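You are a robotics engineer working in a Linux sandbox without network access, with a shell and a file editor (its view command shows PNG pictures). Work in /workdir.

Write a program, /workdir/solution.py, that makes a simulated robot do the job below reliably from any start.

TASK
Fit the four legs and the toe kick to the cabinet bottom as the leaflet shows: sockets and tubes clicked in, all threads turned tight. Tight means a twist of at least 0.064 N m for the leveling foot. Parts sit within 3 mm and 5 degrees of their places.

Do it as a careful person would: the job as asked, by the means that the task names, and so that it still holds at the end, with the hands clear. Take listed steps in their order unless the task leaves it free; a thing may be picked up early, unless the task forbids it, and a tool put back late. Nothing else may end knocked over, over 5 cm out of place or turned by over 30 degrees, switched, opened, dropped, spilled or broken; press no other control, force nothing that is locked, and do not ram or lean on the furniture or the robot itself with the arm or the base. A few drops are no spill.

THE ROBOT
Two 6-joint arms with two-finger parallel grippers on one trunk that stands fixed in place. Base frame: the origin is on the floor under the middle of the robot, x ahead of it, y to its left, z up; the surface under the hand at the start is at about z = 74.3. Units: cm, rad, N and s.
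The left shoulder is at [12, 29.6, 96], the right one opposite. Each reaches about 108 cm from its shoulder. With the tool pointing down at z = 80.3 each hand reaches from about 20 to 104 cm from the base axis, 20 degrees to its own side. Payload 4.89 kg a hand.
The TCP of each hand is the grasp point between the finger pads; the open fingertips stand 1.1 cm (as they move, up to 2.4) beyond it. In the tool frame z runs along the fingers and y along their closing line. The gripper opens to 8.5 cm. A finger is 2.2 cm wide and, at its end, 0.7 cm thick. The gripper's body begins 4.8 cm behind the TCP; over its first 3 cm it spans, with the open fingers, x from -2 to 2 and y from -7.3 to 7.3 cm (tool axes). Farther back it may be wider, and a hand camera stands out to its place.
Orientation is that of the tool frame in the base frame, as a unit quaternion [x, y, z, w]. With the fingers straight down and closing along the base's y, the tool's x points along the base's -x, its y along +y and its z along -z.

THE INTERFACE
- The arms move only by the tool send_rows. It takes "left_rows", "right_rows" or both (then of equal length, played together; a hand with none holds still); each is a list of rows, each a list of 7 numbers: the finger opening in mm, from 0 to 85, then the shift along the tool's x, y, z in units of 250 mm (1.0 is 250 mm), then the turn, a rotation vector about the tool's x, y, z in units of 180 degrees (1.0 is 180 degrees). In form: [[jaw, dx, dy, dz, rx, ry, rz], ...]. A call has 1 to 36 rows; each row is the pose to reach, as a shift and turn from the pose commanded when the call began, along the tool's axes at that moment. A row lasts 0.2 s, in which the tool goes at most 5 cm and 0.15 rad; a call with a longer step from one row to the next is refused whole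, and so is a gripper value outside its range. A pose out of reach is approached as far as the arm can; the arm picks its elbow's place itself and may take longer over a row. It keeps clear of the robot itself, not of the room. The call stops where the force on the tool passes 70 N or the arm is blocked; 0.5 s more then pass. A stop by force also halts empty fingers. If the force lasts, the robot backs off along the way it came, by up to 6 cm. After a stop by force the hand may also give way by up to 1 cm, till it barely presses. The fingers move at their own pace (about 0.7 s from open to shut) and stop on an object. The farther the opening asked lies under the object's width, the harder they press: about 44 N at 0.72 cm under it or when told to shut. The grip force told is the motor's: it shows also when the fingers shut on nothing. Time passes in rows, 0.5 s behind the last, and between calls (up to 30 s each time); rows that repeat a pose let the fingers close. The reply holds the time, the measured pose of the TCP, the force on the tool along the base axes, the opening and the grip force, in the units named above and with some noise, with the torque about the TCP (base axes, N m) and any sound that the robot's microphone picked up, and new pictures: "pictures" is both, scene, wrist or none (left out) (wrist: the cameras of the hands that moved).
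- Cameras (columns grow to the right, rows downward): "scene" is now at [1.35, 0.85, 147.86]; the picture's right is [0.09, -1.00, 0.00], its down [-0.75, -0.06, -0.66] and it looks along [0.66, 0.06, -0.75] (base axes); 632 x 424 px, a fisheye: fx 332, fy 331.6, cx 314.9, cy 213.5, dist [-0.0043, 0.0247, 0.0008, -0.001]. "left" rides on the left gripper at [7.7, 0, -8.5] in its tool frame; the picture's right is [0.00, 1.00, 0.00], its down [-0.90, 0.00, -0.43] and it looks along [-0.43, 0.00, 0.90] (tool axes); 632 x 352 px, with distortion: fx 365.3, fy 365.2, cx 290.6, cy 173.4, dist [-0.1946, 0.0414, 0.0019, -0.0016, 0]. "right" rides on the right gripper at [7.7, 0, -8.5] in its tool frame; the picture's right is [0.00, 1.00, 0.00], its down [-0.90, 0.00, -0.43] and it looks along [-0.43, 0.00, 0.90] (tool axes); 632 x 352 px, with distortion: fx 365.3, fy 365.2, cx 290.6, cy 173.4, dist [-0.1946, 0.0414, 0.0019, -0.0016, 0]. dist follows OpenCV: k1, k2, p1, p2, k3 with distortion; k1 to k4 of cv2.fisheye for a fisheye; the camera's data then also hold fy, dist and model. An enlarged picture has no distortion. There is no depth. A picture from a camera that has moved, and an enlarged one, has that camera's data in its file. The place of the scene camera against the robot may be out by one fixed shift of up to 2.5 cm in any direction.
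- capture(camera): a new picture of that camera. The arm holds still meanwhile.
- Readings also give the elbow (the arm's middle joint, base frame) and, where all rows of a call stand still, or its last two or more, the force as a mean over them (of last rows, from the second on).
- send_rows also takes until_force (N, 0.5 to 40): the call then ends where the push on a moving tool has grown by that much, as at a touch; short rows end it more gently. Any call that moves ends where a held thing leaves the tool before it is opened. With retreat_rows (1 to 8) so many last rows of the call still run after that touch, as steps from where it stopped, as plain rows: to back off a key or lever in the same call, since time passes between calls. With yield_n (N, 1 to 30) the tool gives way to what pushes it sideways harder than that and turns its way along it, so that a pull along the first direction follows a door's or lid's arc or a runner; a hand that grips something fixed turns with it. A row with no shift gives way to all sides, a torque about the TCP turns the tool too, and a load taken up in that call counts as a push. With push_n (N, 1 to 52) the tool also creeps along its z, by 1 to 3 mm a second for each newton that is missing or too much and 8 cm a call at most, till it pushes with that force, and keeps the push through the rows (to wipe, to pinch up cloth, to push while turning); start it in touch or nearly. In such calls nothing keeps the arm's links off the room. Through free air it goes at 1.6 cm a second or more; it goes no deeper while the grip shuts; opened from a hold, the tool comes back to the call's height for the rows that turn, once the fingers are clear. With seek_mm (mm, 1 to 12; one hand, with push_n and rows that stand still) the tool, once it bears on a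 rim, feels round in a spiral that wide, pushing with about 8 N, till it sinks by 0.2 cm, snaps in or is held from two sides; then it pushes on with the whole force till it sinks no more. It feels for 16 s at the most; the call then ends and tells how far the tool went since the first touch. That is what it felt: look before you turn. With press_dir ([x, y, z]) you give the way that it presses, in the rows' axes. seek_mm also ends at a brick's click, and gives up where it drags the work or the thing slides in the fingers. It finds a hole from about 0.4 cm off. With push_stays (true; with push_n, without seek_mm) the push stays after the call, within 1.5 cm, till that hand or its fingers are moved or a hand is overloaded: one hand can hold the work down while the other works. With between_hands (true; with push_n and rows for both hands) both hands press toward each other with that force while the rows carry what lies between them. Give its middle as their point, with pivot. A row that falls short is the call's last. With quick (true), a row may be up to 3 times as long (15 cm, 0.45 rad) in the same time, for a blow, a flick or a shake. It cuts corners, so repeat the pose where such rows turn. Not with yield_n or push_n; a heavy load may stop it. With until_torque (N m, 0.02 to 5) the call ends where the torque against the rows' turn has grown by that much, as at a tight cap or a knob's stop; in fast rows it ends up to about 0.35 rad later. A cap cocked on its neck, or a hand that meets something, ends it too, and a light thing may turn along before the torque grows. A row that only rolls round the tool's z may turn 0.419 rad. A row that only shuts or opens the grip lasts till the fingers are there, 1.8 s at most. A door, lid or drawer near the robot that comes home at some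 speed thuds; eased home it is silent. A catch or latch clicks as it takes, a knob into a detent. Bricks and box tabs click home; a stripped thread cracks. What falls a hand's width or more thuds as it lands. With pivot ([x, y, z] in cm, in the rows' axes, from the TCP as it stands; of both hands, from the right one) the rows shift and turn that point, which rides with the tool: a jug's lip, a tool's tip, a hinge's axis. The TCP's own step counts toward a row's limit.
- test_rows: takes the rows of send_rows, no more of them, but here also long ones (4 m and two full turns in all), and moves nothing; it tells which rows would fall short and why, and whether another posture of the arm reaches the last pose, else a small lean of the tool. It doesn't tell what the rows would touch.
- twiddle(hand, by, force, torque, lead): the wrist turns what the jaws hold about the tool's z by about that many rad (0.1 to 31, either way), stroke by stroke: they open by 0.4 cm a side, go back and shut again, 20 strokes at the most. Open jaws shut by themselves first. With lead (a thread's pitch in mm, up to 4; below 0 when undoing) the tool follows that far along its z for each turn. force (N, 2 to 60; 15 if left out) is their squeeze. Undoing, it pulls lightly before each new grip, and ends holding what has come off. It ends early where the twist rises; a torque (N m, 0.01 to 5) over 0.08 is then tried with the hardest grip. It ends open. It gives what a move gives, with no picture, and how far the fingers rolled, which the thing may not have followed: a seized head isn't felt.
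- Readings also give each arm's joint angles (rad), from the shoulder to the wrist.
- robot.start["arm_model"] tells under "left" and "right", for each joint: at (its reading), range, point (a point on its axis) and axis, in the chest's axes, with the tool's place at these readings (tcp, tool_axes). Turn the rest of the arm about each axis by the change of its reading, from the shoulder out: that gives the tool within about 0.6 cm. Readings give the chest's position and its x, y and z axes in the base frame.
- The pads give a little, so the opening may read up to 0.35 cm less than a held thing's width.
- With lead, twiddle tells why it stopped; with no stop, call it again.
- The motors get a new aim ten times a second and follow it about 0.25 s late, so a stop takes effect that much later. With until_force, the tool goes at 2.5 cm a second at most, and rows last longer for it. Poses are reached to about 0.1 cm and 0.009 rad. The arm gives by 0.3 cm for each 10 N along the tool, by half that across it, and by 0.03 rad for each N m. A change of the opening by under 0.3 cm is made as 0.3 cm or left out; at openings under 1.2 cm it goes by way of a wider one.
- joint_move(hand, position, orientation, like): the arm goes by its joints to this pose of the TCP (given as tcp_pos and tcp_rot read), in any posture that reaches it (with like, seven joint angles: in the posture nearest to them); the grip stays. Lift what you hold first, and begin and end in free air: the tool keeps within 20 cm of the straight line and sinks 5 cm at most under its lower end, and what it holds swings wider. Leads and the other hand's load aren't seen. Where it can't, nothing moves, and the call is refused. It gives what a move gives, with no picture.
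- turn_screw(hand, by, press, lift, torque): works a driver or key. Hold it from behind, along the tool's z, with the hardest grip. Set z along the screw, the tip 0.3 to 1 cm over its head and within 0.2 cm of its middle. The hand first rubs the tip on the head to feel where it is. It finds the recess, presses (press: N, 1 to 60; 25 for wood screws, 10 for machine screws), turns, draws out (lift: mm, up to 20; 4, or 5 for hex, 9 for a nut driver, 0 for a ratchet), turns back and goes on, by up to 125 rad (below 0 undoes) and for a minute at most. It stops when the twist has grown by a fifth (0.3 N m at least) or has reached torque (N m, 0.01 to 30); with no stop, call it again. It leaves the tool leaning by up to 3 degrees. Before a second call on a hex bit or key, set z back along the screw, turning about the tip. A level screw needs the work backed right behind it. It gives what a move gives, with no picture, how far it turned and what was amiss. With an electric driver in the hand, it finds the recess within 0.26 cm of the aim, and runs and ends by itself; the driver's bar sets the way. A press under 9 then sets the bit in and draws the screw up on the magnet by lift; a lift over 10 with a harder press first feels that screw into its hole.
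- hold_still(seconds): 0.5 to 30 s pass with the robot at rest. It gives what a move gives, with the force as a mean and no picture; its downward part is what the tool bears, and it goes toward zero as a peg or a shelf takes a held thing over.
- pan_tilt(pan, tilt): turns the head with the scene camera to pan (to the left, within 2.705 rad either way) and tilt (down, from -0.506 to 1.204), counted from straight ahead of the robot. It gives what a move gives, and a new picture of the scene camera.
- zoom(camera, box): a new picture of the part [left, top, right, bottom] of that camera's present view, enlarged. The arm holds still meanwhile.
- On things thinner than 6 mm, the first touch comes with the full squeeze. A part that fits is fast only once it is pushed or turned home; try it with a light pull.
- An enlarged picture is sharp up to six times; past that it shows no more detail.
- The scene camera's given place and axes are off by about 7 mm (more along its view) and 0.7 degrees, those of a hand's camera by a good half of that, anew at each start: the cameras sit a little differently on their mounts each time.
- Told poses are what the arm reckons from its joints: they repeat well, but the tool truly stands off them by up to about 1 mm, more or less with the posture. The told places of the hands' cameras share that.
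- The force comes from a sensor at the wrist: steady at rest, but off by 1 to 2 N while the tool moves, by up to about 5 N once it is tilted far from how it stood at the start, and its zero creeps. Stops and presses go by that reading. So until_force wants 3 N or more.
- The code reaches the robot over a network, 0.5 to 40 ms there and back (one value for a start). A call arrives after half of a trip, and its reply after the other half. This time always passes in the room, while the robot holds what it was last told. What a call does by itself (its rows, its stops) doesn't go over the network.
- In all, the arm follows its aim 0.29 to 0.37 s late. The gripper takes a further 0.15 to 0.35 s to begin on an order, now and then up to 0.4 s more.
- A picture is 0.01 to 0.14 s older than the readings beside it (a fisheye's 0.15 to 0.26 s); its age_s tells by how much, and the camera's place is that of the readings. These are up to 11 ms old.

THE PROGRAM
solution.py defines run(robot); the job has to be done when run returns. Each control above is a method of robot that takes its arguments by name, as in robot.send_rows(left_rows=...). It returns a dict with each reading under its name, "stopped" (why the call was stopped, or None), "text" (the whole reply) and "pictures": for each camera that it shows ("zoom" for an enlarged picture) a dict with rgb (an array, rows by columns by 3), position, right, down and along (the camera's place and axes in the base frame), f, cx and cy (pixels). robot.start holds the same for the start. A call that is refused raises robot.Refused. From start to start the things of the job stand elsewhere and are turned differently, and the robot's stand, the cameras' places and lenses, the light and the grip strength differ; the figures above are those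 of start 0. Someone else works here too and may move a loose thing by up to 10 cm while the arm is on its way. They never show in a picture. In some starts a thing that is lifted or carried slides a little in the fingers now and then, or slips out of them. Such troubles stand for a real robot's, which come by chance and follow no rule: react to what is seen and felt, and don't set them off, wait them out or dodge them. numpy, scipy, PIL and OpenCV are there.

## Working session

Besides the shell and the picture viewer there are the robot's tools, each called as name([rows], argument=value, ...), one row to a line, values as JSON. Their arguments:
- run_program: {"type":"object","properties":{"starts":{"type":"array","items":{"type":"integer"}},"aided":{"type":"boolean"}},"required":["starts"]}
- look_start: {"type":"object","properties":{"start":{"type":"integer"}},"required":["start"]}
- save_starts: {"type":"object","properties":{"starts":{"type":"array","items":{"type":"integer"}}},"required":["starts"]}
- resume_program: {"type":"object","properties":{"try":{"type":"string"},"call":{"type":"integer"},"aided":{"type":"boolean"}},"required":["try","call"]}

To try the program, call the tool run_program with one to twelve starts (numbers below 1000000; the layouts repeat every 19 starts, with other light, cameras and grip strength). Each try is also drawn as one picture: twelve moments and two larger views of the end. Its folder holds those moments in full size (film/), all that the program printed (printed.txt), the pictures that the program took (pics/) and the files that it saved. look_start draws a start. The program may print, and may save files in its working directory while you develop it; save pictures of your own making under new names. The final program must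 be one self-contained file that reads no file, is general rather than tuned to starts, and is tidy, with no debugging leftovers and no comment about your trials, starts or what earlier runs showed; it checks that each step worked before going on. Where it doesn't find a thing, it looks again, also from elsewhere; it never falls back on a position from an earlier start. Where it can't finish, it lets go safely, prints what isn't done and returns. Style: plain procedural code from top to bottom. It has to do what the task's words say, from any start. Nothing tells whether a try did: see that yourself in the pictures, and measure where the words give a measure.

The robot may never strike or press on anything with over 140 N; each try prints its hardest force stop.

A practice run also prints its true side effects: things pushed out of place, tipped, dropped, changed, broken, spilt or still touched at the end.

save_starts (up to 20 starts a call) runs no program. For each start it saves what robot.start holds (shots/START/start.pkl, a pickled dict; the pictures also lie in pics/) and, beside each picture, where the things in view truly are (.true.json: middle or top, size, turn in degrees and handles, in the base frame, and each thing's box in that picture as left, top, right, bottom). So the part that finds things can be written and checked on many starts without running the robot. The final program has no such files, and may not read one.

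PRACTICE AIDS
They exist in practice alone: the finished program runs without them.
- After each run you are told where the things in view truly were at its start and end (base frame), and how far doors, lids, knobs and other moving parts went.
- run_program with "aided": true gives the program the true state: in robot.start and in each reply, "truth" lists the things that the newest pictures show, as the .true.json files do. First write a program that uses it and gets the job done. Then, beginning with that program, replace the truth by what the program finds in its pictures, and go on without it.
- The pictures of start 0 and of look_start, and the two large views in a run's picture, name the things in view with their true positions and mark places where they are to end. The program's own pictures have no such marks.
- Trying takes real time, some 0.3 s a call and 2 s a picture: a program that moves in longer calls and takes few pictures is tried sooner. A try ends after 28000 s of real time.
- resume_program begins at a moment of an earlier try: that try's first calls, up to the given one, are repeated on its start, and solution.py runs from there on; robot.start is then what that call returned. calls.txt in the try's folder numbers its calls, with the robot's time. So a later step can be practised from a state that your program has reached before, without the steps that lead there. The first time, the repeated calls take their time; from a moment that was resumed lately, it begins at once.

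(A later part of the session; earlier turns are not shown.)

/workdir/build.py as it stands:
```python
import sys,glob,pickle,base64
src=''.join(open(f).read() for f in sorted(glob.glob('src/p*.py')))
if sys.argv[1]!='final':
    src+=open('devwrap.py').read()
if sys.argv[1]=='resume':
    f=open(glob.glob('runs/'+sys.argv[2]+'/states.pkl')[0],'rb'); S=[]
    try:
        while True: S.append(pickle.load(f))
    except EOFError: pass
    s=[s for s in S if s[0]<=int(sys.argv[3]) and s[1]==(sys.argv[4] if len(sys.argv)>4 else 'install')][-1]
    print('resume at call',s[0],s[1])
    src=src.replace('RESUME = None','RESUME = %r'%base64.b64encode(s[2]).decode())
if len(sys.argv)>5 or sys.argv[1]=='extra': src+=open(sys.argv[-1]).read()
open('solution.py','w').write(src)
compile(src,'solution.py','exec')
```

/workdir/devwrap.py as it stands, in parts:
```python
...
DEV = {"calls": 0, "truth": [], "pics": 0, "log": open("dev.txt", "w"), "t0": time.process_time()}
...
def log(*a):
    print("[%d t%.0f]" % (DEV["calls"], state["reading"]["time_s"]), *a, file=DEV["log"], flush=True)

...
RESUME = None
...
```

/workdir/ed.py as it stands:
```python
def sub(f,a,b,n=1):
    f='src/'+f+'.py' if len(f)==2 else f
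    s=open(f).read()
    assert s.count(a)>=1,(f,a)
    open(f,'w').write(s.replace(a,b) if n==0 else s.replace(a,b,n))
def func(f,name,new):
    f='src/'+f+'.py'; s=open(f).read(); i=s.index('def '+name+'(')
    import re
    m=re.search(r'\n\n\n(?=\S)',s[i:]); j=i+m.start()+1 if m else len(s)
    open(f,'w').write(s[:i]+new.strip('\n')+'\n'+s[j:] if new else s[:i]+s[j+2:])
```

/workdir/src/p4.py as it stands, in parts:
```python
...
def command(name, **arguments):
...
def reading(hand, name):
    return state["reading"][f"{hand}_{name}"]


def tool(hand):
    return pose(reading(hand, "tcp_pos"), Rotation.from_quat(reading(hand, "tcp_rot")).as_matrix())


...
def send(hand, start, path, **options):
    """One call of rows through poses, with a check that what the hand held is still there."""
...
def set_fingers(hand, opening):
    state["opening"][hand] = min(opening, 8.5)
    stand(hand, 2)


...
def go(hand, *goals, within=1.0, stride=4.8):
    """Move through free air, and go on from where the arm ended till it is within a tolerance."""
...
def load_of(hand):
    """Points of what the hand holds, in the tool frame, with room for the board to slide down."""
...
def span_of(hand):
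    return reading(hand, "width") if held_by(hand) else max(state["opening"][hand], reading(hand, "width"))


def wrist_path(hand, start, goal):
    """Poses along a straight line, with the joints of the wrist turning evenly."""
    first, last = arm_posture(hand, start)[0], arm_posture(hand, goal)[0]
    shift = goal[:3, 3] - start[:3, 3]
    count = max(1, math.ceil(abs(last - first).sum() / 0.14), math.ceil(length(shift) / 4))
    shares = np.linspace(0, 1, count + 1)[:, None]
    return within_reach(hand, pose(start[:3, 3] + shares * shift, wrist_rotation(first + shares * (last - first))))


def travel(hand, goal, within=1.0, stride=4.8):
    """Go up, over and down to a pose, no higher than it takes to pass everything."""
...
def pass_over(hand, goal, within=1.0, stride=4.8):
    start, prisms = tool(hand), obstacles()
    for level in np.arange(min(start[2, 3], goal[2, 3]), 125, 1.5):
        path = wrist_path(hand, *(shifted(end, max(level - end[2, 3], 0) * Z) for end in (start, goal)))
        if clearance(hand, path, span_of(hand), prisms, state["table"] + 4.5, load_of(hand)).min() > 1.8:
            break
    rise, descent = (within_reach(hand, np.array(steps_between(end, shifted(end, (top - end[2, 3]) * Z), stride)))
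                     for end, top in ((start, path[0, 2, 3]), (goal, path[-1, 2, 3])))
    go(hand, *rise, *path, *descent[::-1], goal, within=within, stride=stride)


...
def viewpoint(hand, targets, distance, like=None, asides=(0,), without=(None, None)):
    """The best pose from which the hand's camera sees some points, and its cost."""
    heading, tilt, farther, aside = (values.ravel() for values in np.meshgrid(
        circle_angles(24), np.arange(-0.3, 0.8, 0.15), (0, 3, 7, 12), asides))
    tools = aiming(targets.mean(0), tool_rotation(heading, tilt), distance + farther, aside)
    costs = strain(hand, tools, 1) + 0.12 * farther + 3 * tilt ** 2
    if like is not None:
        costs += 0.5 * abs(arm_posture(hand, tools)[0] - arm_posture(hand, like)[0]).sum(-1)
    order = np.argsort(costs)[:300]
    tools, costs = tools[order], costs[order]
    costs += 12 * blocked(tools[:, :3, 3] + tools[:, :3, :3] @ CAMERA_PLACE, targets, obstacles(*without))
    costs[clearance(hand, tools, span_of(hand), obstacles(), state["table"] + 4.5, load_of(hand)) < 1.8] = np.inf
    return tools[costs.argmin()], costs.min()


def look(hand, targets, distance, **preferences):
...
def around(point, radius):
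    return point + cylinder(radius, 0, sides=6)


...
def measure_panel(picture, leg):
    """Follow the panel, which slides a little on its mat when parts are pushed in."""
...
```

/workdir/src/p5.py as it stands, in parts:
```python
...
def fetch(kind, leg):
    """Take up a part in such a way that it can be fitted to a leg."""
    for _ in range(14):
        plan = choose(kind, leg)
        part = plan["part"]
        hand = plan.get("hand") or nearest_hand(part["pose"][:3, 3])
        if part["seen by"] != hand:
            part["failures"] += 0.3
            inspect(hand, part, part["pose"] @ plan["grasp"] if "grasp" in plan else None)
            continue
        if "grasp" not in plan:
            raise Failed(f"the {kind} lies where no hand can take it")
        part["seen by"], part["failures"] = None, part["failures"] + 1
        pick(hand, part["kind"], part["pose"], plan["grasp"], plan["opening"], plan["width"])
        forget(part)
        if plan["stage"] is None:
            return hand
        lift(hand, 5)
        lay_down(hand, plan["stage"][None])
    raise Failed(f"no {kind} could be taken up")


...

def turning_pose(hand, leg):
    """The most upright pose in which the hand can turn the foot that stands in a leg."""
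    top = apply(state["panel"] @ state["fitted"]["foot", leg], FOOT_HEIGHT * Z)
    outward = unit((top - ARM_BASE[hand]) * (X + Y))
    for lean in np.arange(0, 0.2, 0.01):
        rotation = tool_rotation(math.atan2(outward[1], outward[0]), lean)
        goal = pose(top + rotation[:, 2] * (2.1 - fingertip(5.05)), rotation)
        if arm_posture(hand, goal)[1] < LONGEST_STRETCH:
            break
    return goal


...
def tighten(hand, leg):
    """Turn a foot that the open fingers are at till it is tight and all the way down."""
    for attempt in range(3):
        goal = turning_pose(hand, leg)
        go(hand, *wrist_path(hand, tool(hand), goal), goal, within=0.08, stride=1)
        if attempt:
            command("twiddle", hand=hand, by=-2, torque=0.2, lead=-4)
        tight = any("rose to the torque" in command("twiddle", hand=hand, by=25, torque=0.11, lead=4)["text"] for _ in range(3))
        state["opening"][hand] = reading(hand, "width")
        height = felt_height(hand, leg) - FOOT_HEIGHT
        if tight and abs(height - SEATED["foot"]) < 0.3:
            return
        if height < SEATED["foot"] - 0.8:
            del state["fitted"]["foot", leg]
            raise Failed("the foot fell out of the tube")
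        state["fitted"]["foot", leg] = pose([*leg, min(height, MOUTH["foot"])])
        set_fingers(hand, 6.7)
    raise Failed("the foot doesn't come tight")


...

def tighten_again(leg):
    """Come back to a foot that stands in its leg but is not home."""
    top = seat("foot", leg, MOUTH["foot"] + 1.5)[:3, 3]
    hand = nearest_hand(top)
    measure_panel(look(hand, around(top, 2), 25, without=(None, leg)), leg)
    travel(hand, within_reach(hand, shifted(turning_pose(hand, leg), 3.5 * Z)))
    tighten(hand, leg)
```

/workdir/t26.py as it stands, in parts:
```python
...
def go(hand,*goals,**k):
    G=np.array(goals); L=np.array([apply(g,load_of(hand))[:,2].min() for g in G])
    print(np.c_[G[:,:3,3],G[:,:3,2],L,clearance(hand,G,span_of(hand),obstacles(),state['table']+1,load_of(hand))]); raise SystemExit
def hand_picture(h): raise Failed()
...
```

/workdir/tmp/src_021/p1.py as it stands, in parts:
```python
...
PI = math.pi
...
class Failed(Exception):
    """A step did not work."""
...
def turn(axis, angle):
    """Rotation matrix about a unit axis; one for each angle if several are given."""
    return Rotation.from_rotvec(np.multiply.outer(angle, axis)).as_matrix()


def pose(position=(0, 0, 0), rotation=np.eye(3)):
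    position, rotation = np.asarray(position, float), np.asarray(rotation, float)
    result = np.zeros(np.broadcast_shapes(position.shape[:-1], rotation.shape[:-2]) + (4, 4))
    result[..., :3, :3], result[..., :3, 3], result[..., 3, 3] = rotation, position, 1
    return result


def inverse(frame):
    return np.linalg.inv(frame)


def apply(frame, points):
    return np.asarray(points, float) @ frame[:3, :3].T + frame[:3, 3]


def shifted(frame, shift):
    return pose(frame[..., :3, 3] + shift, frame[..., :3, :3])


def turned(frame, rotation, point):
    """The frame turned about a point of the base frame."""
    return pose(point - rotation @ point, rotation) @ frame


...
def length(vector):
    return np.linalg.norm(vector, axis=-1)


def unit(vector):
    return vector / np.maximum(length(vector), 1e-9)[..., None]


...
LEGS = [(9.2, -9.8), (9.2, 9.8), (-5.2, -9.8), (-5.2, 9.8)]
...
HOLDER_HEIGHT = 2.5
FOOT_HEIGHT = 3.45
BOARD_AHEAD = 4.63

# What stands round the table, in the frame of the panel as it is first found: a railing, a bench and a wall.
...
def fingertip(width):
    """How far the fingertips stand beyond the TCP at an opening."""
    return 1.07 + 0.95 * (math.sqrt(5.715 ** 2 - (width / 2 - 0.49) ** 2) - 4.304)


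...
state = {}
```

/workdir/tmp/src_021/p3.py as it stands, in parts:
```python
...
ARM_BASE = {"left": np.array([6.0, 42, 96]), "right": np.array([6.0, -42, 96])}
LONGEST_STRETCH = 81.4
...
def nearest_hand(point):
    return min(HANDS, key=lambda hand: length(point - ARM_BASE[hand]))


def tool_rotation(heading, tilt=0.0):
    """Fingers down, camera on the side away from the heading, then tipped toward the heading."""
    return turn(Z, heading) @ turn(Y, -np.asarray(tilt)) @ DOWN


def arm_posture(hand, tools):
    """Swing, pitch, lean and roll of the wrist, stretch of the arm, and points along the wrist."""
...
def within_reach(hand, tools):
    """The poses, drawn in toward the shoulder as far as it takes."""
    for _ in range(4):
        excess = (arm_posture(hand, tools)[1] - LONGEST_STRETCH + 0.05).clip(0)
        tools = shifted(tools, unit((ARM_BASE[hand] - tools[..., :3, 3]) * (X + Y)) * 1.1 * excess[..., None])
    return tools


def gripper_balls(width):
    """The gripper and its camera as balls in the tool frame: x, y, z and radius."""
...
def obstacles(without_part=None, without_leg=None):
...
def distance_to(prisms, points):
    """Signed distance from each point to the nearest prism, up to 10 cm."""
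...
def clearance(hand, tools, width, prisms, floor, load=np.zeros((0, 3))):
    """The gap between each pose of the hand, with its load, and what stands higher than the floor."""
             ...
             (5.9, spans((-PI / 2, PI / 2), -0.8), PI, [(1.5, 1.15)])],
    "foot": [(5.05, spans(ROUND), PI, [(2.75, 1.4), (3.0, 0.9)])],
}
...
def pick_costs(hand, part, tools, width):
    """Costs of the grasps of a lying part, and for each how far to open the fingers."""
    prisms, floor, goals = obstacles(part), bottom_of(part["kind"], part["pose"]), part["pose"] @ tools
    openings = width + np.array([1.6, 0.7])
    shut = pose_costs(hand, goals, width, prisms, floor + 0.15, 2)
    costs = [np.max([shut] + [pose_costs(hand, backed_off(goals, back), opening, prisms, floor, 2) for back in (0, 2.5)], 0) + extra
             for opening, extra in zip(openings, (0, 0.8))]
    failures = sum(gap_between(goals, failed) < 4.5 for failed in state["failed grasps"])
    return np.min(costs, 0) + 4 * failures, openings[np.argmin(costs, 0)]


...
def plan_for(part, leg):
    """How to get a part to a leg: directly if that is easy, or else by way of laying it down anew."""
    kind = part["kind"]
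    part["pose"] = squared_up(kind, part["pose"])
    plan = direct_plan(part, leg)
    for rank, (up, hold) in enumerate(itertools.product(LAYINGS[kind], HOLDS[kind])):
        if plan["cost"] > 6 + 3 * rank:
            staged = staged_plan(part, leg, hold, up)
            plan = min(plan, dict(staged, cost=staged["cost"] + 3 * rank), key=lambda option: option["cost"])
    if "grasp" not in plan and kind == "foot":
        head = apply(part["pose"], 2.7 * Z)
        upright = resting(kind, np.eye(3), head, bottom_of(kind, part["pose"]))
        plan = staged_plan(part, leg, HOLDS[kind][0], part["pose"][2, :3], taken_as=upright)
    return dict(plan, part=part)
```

```bash
cd /workdir && cat > e9.py <<'E'
from ed import *
func('p3','clearance','''def clearance(hand, tools, width, prisms, floor, load=np.zeros((0, 3)), headroom=0.05):
    """The gap between each pose of the hand, with its load, and what stands higher than the floor."""
    balls = np.vstack([gripper_balls(width), np.c_[load, np.zeros(len(load))]])
    centres = balls[:, :3] @ np.swapaxes(tools[..., :3, :3], -1, -2) + tools[..., None, :3, 3]
    centres = np.concatenate([centres, arm_posture(hand, tools)[2]], -2)
    radii = np.append(balls[:, 3], [6.5] * 5)
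    gaps = (distance_to(prisms[prisms[:, 7] > floor + 0.35], centres) - radii).min(-1)
    return np.where((centres[..., 2] - radii).min(-1) > floor + headroom, gaps, -1)
''')
sub('p4','''def wrist_path(''','''def in_free_air(hand, tools, prisms):
    return clearance(hand, tools, span_of(hand), prisms, state["table"], load_of(hand), headroom=4.5) > 1.8


def wrist_path(''')
sub('p4','if clearance(hand, path, span_of(hand), prisms, state["table"] + 4.5, load_of(hand)).min() > 1.8:','if in_free_air(hand, path, prisms).all():')
sub('p4','costs[clearance(hand, tools, span_of(hand), obstacles(), state["table"] + 4.5, load_of(hand)) < 1.8] = np.inf','costs[~in_free_air(hand, tools, obstacles())] = np.inf')
sub('p3','[(2.75, 1.4), (3.0, 0.9)])]','[(2.75, 1.4), (3.0, 0.9), (2.15, 1.0)])]')
sub('p3','if "grasp" not in plan and kind == "foot":','if "grasp" not in plan and kind == "foot" and part["pose"][2, 2] > -0.5:')
sub('p3','''    return np.min(costs, 0) + 4 * failures, openings''','''    unseen = part.get("seen by") not in (None, hand)
    return np.min(costs, 0) + 4 * failures + 1.5 * unseen, openings''')
sub('p5','if part["seen by"] != hand:','if not part["seen by"] or (part["seen by"] != hand and part["failures"] < 1):')
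E
python3 e9.py; cat > x3.py <<'E'

def run(robot):
    state.update(pickle.loads(zlib.decompress(base64.b64decode(RESUME))), reading=robot.start, robot=robot)
    state["held"] = None; DEV["all"] = True
    hand, leg = "right", LEGS[3]
    measure = state["panel"]
    state["opening"][hand] = 6.6
    foot = state["panel"][:3, 3] + [-5.08, 9.87, 8.77]
    foot[:2] = [71.25, 25.85] if 0 else foot[:2]
    top = foot + FOOT_HEIGHT * Z
    outward = unit((top - ARM_BASE[hand]) * (X + Y))
    total = 0
    def grip(angle, lean):
        rotation = tool_rotation(math.atan2(outward[1], outward[0]) + angle, lean)
        return pose(top - total * 0.4 / (2 * PI) * Z + rotation[:, 2] * (1.9 - fingertip(5.05)), rotation)
    lean = next(l for l in np.arange(0, 0.5, 0.01) if arm_posture(hand, grip(0.7, l))[1] < LONGEST_STRETCH)
    log("lean", lean, foot)
    for stroke in range(20):
        fine = total > 18.5
        go(hand, *[grip(a, lean) for a in np.linspace(-0.7, 0.7, 11)[(10 if not stroke else 0):]], within=0.08)
        set_fingers(hand, 4.8)
        if not fine:
            path = []
            for a in np.linspace(0.7, -0.7, 11)[1:]:
                total += 0.14; path.append(grip(a, lean))
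            r = send(hand, tool(hand), path, until_torque=0.1)
            log("total", total)
        else:
            for a in np.linspace(0.7, -0.7, 29)[1:]:
                total += 0.05
                r = send(hand, tool(hand), [grip(a, lean)] * 2)
                log("total", total)
                if abs(reading(hand, "torque")[2]) > 0.2: return
        set_fingers(hand, 6.2)
E
python3 build.py resume 025_start46 312 held x3.py; sed -n 309,314p runs/025_start46/calls.txt
```

```text
resume at call 306 held
309 957.2 s send_rows
310 960.2 s send_rows
311 962.2 s send_rows
312 964.1 s send_rows
313 967.0 s send_rows
314 968.1 s send_rows
```

resume_program(try="025_start46", call=312, aided=true)

```text
start 46: the program ran to its end; ended at 1140 s after 96 calls; force stops 0; side effects: lg foot3 is still touched; picture: runs/026_start46/film.png
truly, at the start (base frame, cm): toe kick clip middle [86.4, -36.9, 75.2], turned 109.0 degrees; toe kick clip middle [76.0, -36.3, 75.2], turned 177.0 degrees; toe kick board middle [86.4, -16.5, 79.5], turned -90.0 degrees; leg socket middle [83.4, 63.9, 75.8], turned -149.0 degrees; leg tube middle [95.7, 19.7, 75.7], turned 62.0 degrees; leveling foot middle [64.4, -7.4, 76.7], turned -90.0 degrees; leg socket middle [68.3, 49.8, 75.8], turned 76.0 degrees; leg tube middle [59.1, 31.8, 75.7], turned 60.0 degrees; leveling foot middle [66.2, -20.2, 75.7], turned 27.0 degrees; leg socket middle [68.8, 37.8, 75.8], turned 24.0 degrees; leg tube middle [78.9, 47.8, 75.7], turned -40.0 degrees; leveling foot middle [80.3, -5.7, 75.7], turned -29.0 degrees; leg socket middle [95.1, 45.1, 75.8], turned -50.0 degrees; leg tube middle [85.1, 39.8, 75.7], turned 40.0 degrees; leveling foot middle [95.1,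 -6.8, 75.7], turned 125.0 degrees; cabinet bottom panel middle [76.5, 16.0, 75.2], turned -90.0 degrees
truly, at the end (base frame, cm): toe kick clip middle [70.5, 25.9, 79.9], turned -90.0 degrees; toe kick clip middle [70.3, 6.3, 79.9], turned -92.0 degrees; toe kick board middle [86.4, -16.5, 79.5], turned -90.0 degrees; leg tube middle [85.5, 6.1, 81.2], turned 161.0 degrees; leveling foot middle [71.1, 6.3, 85.3], turned 106.0 degrees; leg socket middle [85.5, 6.1, 77.0], turned 0.0 degrees; leg tube middle [71.1, 6.3, 81.2], turned 163.0 degrees; leveling foot middle [85.7, 25.7, 85.3], turned -48.0 degrees; leg socket middle [71.3, 25.9, 77.0], turned -1.0 degrees; leg tube middle [85.7, 25.7, 81.2], turned 179.0 degrees; leveling foot middle [85.5, 6.1, 85.3], turned 168.0 degrees; leg socket middle [71.1, 6.3, 77.0], turned -91.0 degrees; leg tube middle [71.3, 25.9, 81.2], turned -180.0 degrees; leveling foot middle [71.3, 25.9, 85.3], turned -60.0 degrees; cabinet bottom panel middle [76.4, 16.1, 75.2], turned -91.0 degrees; leaflet middle [112.5, 9.4, 87.3], turned -83.0 degrees
```

```bash
cd /workdir && head -1 runs/026_start46/dev.txt; grep -A1 "until_torque" runs/026_start46/dev.txt | grep -v "^--" | sed -e 's/send_rows//; s/  */ /g' | cut -c1-170 | paste - - | awk '{$4="";$5="";print}' | cut -c1-150; tail -50 runs/026_start46/dev.txt | sed -e 's/send_rows//; s/  */ /g' | paste - - | cut -c1-150
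```

```text
[0 t964] lean 0.19 [71.39 25.99 84.87]
[4 t973] r   [71.39 25.89 88.41] F [5.7, 1.0, -0.2] T [-0.08, -0.07, 0.04] w 5.07 [] [4 t973] total 1.4000000000000004
[9 t984] r   [71.44 25.93 88.3 ] F [-1.4, -2.5, -0.7] T [0.07, -0.08, 0.03] w 5.0 [] [9 t984] total 2.8000000000000016
[14 t994] r   [71.4 25.93 88.24] F [2.4, -3.2, 2.8] T [0.09, -0.07, 0.05] w 5.07 [] [14 t994] total 4.200000000000002
[19 t1005] r   [71.39 25.94 88.17] F [0.5, -1.3, 2.1] T [0.07, -0.05, 0.04] w 5.03 [] [19 t1005] total 5.599999999999999
[23 t1014] r   [71.4 25.91 88.06] F [0.4, -1.1, 2.3] T [0.11, -0.04, 0.05] w 5.03 [] [23 t1014] total 6.999999999999996
[30 t1026] r   [71.39 25.93 87.92] F [-1.6, -2.5, -1.4] T [0.05, -0.07, 0.03] w 5.07 [] [30 t1026] total 8.399999999999995
[34 t1036] r   [71.38 25.89 87.85] F [2.5, -1.3, -0.4] T [-0.27, -0.1, 0.03] w 5.0 [] [34 t1036] total 9.8
[38 t1044] r   [71.36 25.92 87.76] F [-0.4, -2.6, -0.5] T [0.04, -0.06, 0.04] w 5.07 [] [38 t1044] total 11.200000000000006
[42 t1053] r   [71.42 25.88 87.71] F [0.9, -1.7, 2.8] T [-0.09, -0.05, 0.05] w 5.0 [] [42 t1053] total 12.600000000000012
[46 t1062] r   [71.45 25.93 87.61] F [-3.8, -6.6, 1.3] T [0.42, 0.07, 0.05] w 5.07 [] [46 t1062] total 14.000000000000018
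[51 t1073] r   [71.35 25.93 87.55] F [-2.3, -6.6, 2.1] T [0.13, -0.06, 0.05] w 5.03 [] [51 t1073] total 15.400000000000023
[56 t1084] r   [71.34 25.93 87.41] F [-0.3, -3.3, -0.6] T [-0.19, -0.15, 0.03] w 5.03 [] [56 t1084] total 16.80000000000003
[60 t1093] r   [71.41 25.95 87.35] F [0.5, -1.6, 1.7] T [-0.03, -0.01, 0.02] w 5.07 [] [60 t1093] total 18.200000000000035
[64 t1102] r   [71.46 25.9 87.34] F [4.3, 1.8, 4.5] T [-0.11, -0.09, 0.04] w 5.0 [] [64 t1102] total 19.60000000000004
[72 t1114] r {} [71.37 25.98 87.28] F [-3.7, -3.4, 4.9] T [0.21, 0.14, 0.01] w 5.07 []	[72 t1114] total 19.800000000000043
[73 t1116] r {} [71.35 25.96 87.27] F [-2.1, -1.5, 7.9] T [0.04, 0.27, 0.03] w 5.07 []	[73 t1116] total 19.850000000000044
[74 t1116] r {} [71.37 25.97 87.27] F [-3.5, -3.5, 7.0] T [0.15, 0.22, 0.03] w 5.07 []	[74 t1116] total 19.900000000000045
[75 t1118] r {} [71.38 25.97 87.27] F [-3.2, -3.3, 8.7] T [0.11, 0.11, 0.03] w 5.07 []	[75 t1118] total 19.950000000000045
[76 t1119] r {} [71.38 25.96 87.26] F [-4.5, -2.8, 9.3] T [-0.03, 0.11, 0.03] w 5.07 []	[76 t1119] total 20.000000000000046
[77 t1120] r {} [71.42 25.94 87.26] F [-4.4, -2.8, 10.4] T [-0.05, 0.18, 0.04] w 5.07 []	[77 t1120] total 20.050000000000047
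[78 t1121] r {} [71.41 25.95 87.25] F [-4.9, -4.0, 9.4] T [0.2, 0.19, 0.05] w 5.07 []	[78 t1121] total 20.100000000000048
[79 t1122] r {} [71.4 25.95 87.25] F [-1.5, -3.7, 11.8] T [0.02, 0.2, 0.06] w 5.07 []	[79 t1122] total 20.15000000000005
[80 t1123] r {} [71.4 25.95 87.24] F [-2.6, -4.5, 12.7] T [0.0, 0.15, 0.04] w 5.07 []	[80 t1123] total 20.20000000000005
[81 t1124] r {} [71.41 25.95 87.24] F [-3.1, -5.0, 12.5] T [-0.04, -0.03, 0.03] w 5.07 []	[81 t1124] total 20.25000000000005
[82 t1125] r {} [71.39 25.96 87.22] F [-0.5, -5.9, 11.8] T [-0.03, 0.03, 0.03] w 5.07 []	[82 t1125] total 20.30000000000005
[83 t1126] r {} [71.41 25.97 87.21] F [-0.2, -6.3, 14.4] T [-0.05, -0.08, 0.04] w 5.07 []	[83 t1126] total 20.35000000000005
[84 t1127] r {} [71.39 25.99 87.17] F [-0.3, -6.8, 14.1] T [-0.06, -0.09, 0.02] w 5.07 []	[84 t1127] total 20.400000000000052
[85 t1128] r {} [71.4 25.99 87.15] F [0.0, -7.0, 13.9] T [-0.12, -0.09, 0.03] w 5.07 []	[85 t1128] total 20.450000000000053
[86 t1129] r {} [71.39 25.98 87.15] F [2.3, -5.5, 12.1] T [-0.01, -0.11, 0.05] w 5.07 []	[86 t1129] total 20.500000000000053
[87 t1130] r {} [71.39 25.99 87.14] F [3.5, -5.4, 12.4] T [0.0, -0.04, 0.06] w 5.07 []	[87 t1130] total 20.550000000000054
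[88 t1132] r {} [71.39 25.97 87.13] F [3.3, -3.0, 12.3] T [0.04, -0.09, 0.07] w 5.07 []	[88 t1132] total 20.600000000000055
[89 t1133] r {} [71.39 25.98 87.13] F [2.5, -4.4, 10.9] T [0.01, -0.13, 0.09] w 5.07 []	[89 t1133] total 20.650000000000055
[90 t1134] r {} [71.38 25.96 87.12] F [5.6, -2.8, 10.6] T [0.02, -0.13, 0.04] w 5.07 []	[90 t1134] total 20.700000000000056
[91 t1135] r {} [71.38 25.96 87.12] F [4.6, -3.4, 9.6] T [-0.05, -0.31, 0.1] w 5.07 []	[91 t1135] total 20.750000000000057
[92 t1136] r {} [71.38 25.95 87.12] F [6.0, -2.2, 9.4] T [-0.01, -0.13, 0.11] w 5.07 []	[92 t1136] total 20.800000000000058
[93 t1137] r {} [71.36 25.96 87.12] F [5.4, -4.9, 9.7] T [-0.05, -0.08, 0.14] w 5.07 []	[93 t1137] total 20.85000000000006
[94 t1138] r {} [71.37 25.96 87.12] F [5.7, -5.9, 8.6] T [0.01, -0.1, 0.14] w 5.07 []	[94 t1138] total 20.90000000000006
[95 t1139] r {} [71.37 25.96 87.12] F [5.0, -6.1, 9.4] T [0.0, -0.13, 0.13] w 5.07 []	[95 t1139] total 20.95000000000006
[96 t1140] r {} [71.39 25.96 87.09] F [5.7, -8.2, 7.9] T [-0.1, -0.12, 0.4] w 5.07 []	[96 t1140] total 21.00000000000006
```

```bash
cd /workdir && cat > e9.py <<'E'
from ed import *
func('p5','turning_pose','''def foot_top(leg):
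    return apply(state["panel"] @ state["fitted"]["foot", leg], FOOT_HEIGHT * Z)


def turning_pose(hand, top):
    """The most upright pose in which the hand can swing about a foot whose top is at a point."""
    outward = unit((top - ARM_BASE[hand]) * (X + Y))
    for lean in np.arange(0, 0.4, 0.01):
        rotation = tool_rotation(math.atan2(outward[1], outward[0]), lean)
        goal = pose(top + rotation[:, 2] * (2.1 - fingertip(5.05)), rotation)
        if all(arm_posture(hand, turned(goal, turn(Z, swing), top))[1] < LONGEST_STRETCH for swing in (-0.7, 0.7)):
            break
    return goal


def turn_leaning(hand, goal, top):
    """Turn a foot about its own axis with a leaning hand, stroke by stroke; tells whether the twist rose."""
    for stroke in range(18):
        path = [shifted(turned(goal, turn(Z, 0.7 - angle), top), -(1.4 * stroke + angle) * PITCH / (2 * PI) * Z)
                for angle in np.arange(29) * 0.05]
        go(hand, *path[::-2], within=0.08)
        set_fingers(hand, 4.8)
        stopped = send(hand, path[0], path[1:], until_torque=0.09)["stopped"]
        set_fingers(hand, 6.4)
        if stopped:
            return "torque" in stopped
    return False


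def turn_upright(hand, leg, undo_first):
    """Turn a foot with the wrist alone; tells whether the twist rose."""
    grasp = inverse(tool(hand)) @ pose(foot_top(leg) - FOOT_HEIGHT * Z)
    if undo_first and "come off" in command("twiddle", hand=hand, by=-2, torque=0.2, lead=-10 * PITCH)["text"]:
        del state["fitted"]["foot", leg]
        state["held"], state["opening"][hand] = {"hand": hand, "kind": "foot", "width": 5.05, "pose": grasp}, 0
        raise Failed("the foot had not caught its thread")
    replies = (command("twiddle", hand=hand, by=25, torque=0.11, lead=10 * PITCH) for _ in range(3))
    tight = any("rose to the torque" in reply["text"] for reply in replies)
    state["opening"][hand] = reading(hand, "width")
    return tight
''')
sub('p5','''        goal = turning_pose(hand, leg)
        go(hand, *wrist_path(hand, tool(hand), goal), goal, within=0.08, stride=1)
        if attempt:
            command("twiddle", hand=hand, by=-2, torque=0.2, lead=-4)
        tight = any("rose to the torque" in command("twiddle", hand=hand, by=25, torque=0.11, lead=4)["text"] for _ in range(3))
        state["opening"][hand] = reading(hand, "width")
''','''        goal = turning_pose(hand, foot_top(leg))
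        go(hand, *wrist_path(hand, tool(hand), goal), goal, within=0.08, stride=1)
        upright = length(goal[:2, 2]) < 0.025
        tight = turn_upright(hand, leg, attempt > 0) if upright else turn_leaning(hand, goal, foot_top(leg))
''')
func('p5','tighten_again','''def tighten_again(leg):
    """Come back to a foot that stands in its leg but is not home."""
    hand = nearest_hand(foot_top(leg))
    measure_panel(look(hand, around(foot_top(leg), 2), 25, without=(None, leg)), leg)
    travel(hand, within_reach(hand, shifted(turning_pose(hand, foot_top(leg)), 3.5 * Z)))
    tighten(hand, leg)
''')
sub('p1','FOOT_HEIGHT = 3.45\n','FOOT_HEIGHT = 3.45\nPITCH = 0.4\n')
E
python3 e9.py; python3 build.py resume 025_start46 296
```

```text
resume at call 296 install
```

resume_program(try="025_start46", call=296, aided=true)

```text
start 46: the program ran to its end; ended at 1234 s after 109 calls; force stops 0; side effects: none; picture: runs/027_start46/film.png
truly, at the start (base frame, cm): toe kick clip middle [86.4, -36.9, 75.2], turned 109.0 degrees; toe kick clip middle [76.0, -36.3, 75.2], turned 177.0 degrees; toe kick board middle [86.4, -16.5, 79.5], turned -90.0 degrees; leg socket middle [83.4, 63.9, 75.8], turned -149.0 degrees; leg tube middle [95.7, 19.7, 75.7], turned 62.0 degrees; leveling foot middle [64.4, -7.4, 76.7], turned -90.0 degrees; leg socket middle [68.3, 49.8, 75.8], turned 76.0 degrees; leg tube middle [59.1, 31.8, 75.7], turned 60.0 degrees; leveling foot middle [66.2, -20.2, 75.7], turned 27.0 degrees; leg socket middle [68.8, 37.8, 75.8], turned 24.0 degrees; leg tube middle [78.9, 47.8, 75.7], turned -40.0 degrees; leveling foot middle [80.3, -5.7, 75.7], turned -29.0 degrees; leg socket middle [95.1, 45.1, 75.8], turned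 -50.0 degrees; leg tube middle [85.1, 39.8, 75.7], turned 40.0 degrees; leveling foot middle [95.1, -6.8, 75.7], turned 125.0 degrees; cabinet bottom panel middle [76.5, 16.0, 75.2], turned -90.0 degrees
truly, at the end (base frame, cm): toe kick clip middle [70.5, 25.9, 79.9], turned -91.0 degrees; toe kick clip middle [70.2, 6.4, 79.9], turned -91.0 degrees; toe kick board middle [67.0, 16.2, 81.1], turned -91.0 degrees; leg socket middle [85.8, 25.7, 77.0], turned 179.0 degrees; leg tube middle [85.5, 6.1, 81.2], turned 161.0 degrees; leveling foot middle [71.1, 6.3, 85.3], turned 105.0 degrees; leg socket middle [85.5, 6.1, 77.0], turned 0.0 degrees; leg tube middle [71.1, 6.3, 81.2], turned 163.0 degrees; leveling foot middle [85.8, 25.7, 85.3], turned -48.0 degrees; leg socket middle [71.4, 25.9, 77.0], turned -1.0 degrees; leg tube middle [85.8, 25.7, 81.2], turned 179.0 degrees; leveling foot middle [85.5, 6.1, 85.3], turned 168.0 degrees; leg socket middle [71.1, 6.3, 77.0], turned -91.0 degrees; leg tube middle [71.4, 25.9, 81.2], turned -180.0 degrees; leveling foot middle [71.4, 25.9, 85.3], turned -49.0 degrees
The legs and the toe kick are fitted.
END calls 109 time 1234.4 cpu 4 fitted 14
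```

```bash
cd /workdir && ls && wc -l src/*.py && cat show.sh && ./show.sh 027_start46 0 109 | cut -c1-260 | head -150
```

```text
base0.py
build.py
cal0.py
cal1.py
dev.py
devwrap.py
e1.py
e2.py
e3.py
e4.py
e5.py
e6.py
e7.py
e8.py
e9.py
ed.py
lib.py
lib6.py
mont.py
ov.py
pics
rep.py
runs
shots
show.sh
solution.py
src
st.py
st2.py
start0
t1.py
t10.py
t11.py
t12.py
t13.py
t14.py
t15.py
t16.py
t17.py
t18.py
t19.py
t2.py
t20.py
t21.py
t22.py
t23.py
t24.py
t25.py
t26.py
t27.py
t3.py
t4.py
t5.py
t6.py
t7.py
t8.py
t9.py
tmp
v1.py
v2.py
v3.py
x1.py
x2.py
x3.py
  210 src/p1.py
  424 src/p2.py
  317 src/p3.py
  350 src/p4.py
  289 src/p5.py
  136 src/p6.py
   77 src/p7.py
 1803 total
#!/bin/bash
# usage: show.sh run from to
grep -v "  saw\|push_n': \(12\|25\)" runs/$1/dev.txt | sed -e 's/send_rows//' -e "s/stopped in row [0-9]* ([a-z]* hand): //" -e "s/the force on the tool changed by as much as was asked.*/TOUCH/" -e "s/the [a-z]* tool went since the first touch/went/" -e "s/, 'press_dir': ''//" -e "s/it sank and bears again, or is held from two sides/SANK/" -e 's/  */ /g' | awk -v a=$2 -v b=$3 '{n=substr($1,2)+0; if(n>=a&&n<=b) print}' | cut -c1-210
[0 t929] ======== install foot (-5.2, 9.8) cpu 1
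[5 t941] plan ('foot', (-5.2, 9.8)) right 4.1 [95.07 -6.75 75.71] right grasp tilt 0.20
[7 t947] r {'until_force': 7} [94.98 -6.92 77.35] F [0.2, -0.4, -0.6] T [0.06, 0.01, 0.03] w 6.63 []
[8 t949] picked [94.97 -6.92 77.39] w 5.07
[10 t953] held foot share 1.00 moved [-0.05 0.05 -0.02] [ 0. 0.1 -0.3] [72.1 19.63 93.47] err[ 0. 0.03 -0.03] tilt6/6 yaw-15.6/112.0
[10 t953] panel share 0.74 moved [-0.06 -0.01 -0.01] -0.0072 [76.41 16.11 75.2 ] err[ 0.01 0.01 -0. ] tilt0/0 yaw-0.9/-91.0
[13 t959] r {'until_force': 7} [71.29 25.75 88.38] F [-0.2, -0.4, 4.9] T [-0.06, -0.09, 0.02] w 5.07 []
[13 t959] entered: off goal [ 0.03 -0.03 1.41]
[14 t962] r {'push_n': 4} [71.17 25.93 88.3 ] F [5.2, 5.9, 2.6] T [0.03, -0.09, 0.05] w 5.07 []
[14 t962] let go at [-5. 9.85 8.78]
[21 t981] r {'until_torque': 0.09} [71.47 25.97 88.25] F [-0.6, -2.9, -0.4] T [0.09, 0.04, 0.04] w 5.07 []
[25 t995] r {'until_torque': 0.09} [71.42 25.95 88.14] F [4.6, -1.0, 2.2] T [0.06, -0.01, 0.05] w 5.03 []
[30 t1011] r {'until_torque': 0.09} [71.45 25.94 88.08] F [0.3, -1.2, 1.4] T [0.11, -0.04, 0.03] w 5.07 []
[37 t1027] r {'until_torque': 0.09} [71.39 25.95 87.92] F [0.0, -1.2, 0.0] T [0.06, -0.01, 0.04] w 5.07 []
[41 t1041] r {'until_torque': 0.09} [71.42 25.99 87.84] F [-1.4, -2.4, -1.1] T [0.27, 0.15, 0.03] w 5.03 []
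[45 t1055] r {'until_torque': 0.09} [71.41 25.96 87.77] F [-0.2, -1.2, -0.7] T [0.05, -0.05, 0.04] w 5.07 []
[49 t1068] r {'until_torque': 0.09} [71.39 25.92 87.68] F [0.3, 0.0, -0.5] T [-0.02, -0.04, 0.02] w 5.0 []
[53 t1082] r {'until_torque': 0.09} [71.43 25.99 87.55] F [-1.9, -2.9, -0.1] T [0.12, -0.1, 0.03] w 5.07 []
[58 t1096] r {'until_torque': 0.09} [71.42 25.92 87.46] F [0.5, -0.3, -0.4] T [-0.13, -0.13, 0.03] w 5.0 []
[62 t1110] r {'until_torque': 0.09} [71.44 25.94 87.43] F [2.9, -1.7, 0.6] T [-0.24, -0.09, 0.03] w 5.07 []
[66 t1124] r {'until_torque': 0.09} [71.41 25.95 87.29] F [-1.6, -0.9, -0.8] T [0.13, -0.07, 0.03] w 5.03 []
[70 t1137] r {'until_torque': 0.09} [71.38 25.95 87.23] F [-0.2, -0.6, 0.0] T [0.04, 0.01, 0.03] w 5.03 []
[74 t1151] r {'until_torque': 0.09} [71.43 25.94 87.22] F [0.2, -0.2, 2.3] T [0.05, -0.11, 0.03] w 5.07 []
[78 t1164] r {'until_torque': 0.09} [71.41 25.94 87.12] F [2.6, 2.3, 3.2] T [-0.22, -0.14, 0.01] w 5.0 []
[83 t1180] r {'until_torque': 0.09} [71.46 25.98 86.98] F [0.4, -0.5, -0.4] T [0.12, -0.06, -0.06] w 5.07 ['the torque grew by the amount asked']
[87 t1187] r {'until_force': 4} [70.96 25.85 89.63] F [-0.4, 0.3, 0.0] T [-0.02, -0.09, -0.01] w 2.65 ["TOUCH
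[88 t1188] felt height 11.00
[88 t1188] ======== board
[90 t1191] panel share 0.55 moved [ 0.14 -0.02 0. ] -0.0010 [76.55 16.1 75.2 ] err[ 0.05 -0. -0. ] tilt0/0 yaw-0.9/-91.0
[90 t1191] clip angle -0.021 [70.39 6.41 79.85] err[ 0.09 0.01 -0.05] tilt0/0 yaw-2.1/-92.0
[92 t1194] panel share 0.66 moved [-0.09 -0. -0. ] -0.0016 [76.46 16.09 75.2 ] err[-0.04 -0.01 -0. ] tilt0/0 yaw-1.0/-91.0
[92 t1194] clip angle -0.007 [70.63 26.01 79.85] err[ 0.13 0.11 -0.05] tilt0/0 yaw-1.5/-91.0
[96 t1206] r {'until_force': 7} [ 85.95 -16.47 82.07] F [-0.6, 0.1, -0.3] T [-0.01, -0.06, 0.02] w 4.05 []
[97 t1208] picked [ 85.95 -16.47 82.08] w 1.19
[101 t1217] board seen [-0. -0.03 -0.04] 0.003 gap 0.08 [64.73 16.43 87.98] err[-0.47 0.03 -0.02] tilt0/0 yaw-1.1/-91.0
[103 t1224] r {'until_force': 6} [66.54 16.28 83.77] F [-0.5, -0.1, -2.3] T [0.01, -0.08, 0.0] w 1.19 []
[104 t1226] r {'until_force': 6} [66.53 16.3 83.67] F [-0.3, -0.3, -1.5] T [0.07, -0.06, -0.01] w 1.19 ["TOUCH
[104 t1226] let go at [-9.93 0.21 -0.02]
[109 t1234] panel share 0.61 moved [ 0.02 -0.01 0. ] 0.0025 [76.48 16.09 75.2 ] tilt0
[109 t1234] board seen [ 0. 0.06 -0.15] 0.008 gap 0.23 [66.65 16.26 80.95] err[-0.35 0.06 -0.15] tilt0/0 yaw-0.9/-91.0
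[109 t1234] PRINT The legs and the toe kick are fitted.
[109 t1234] PRINT END calls 109 time 1234.4 cpu 4 fitted 14
```

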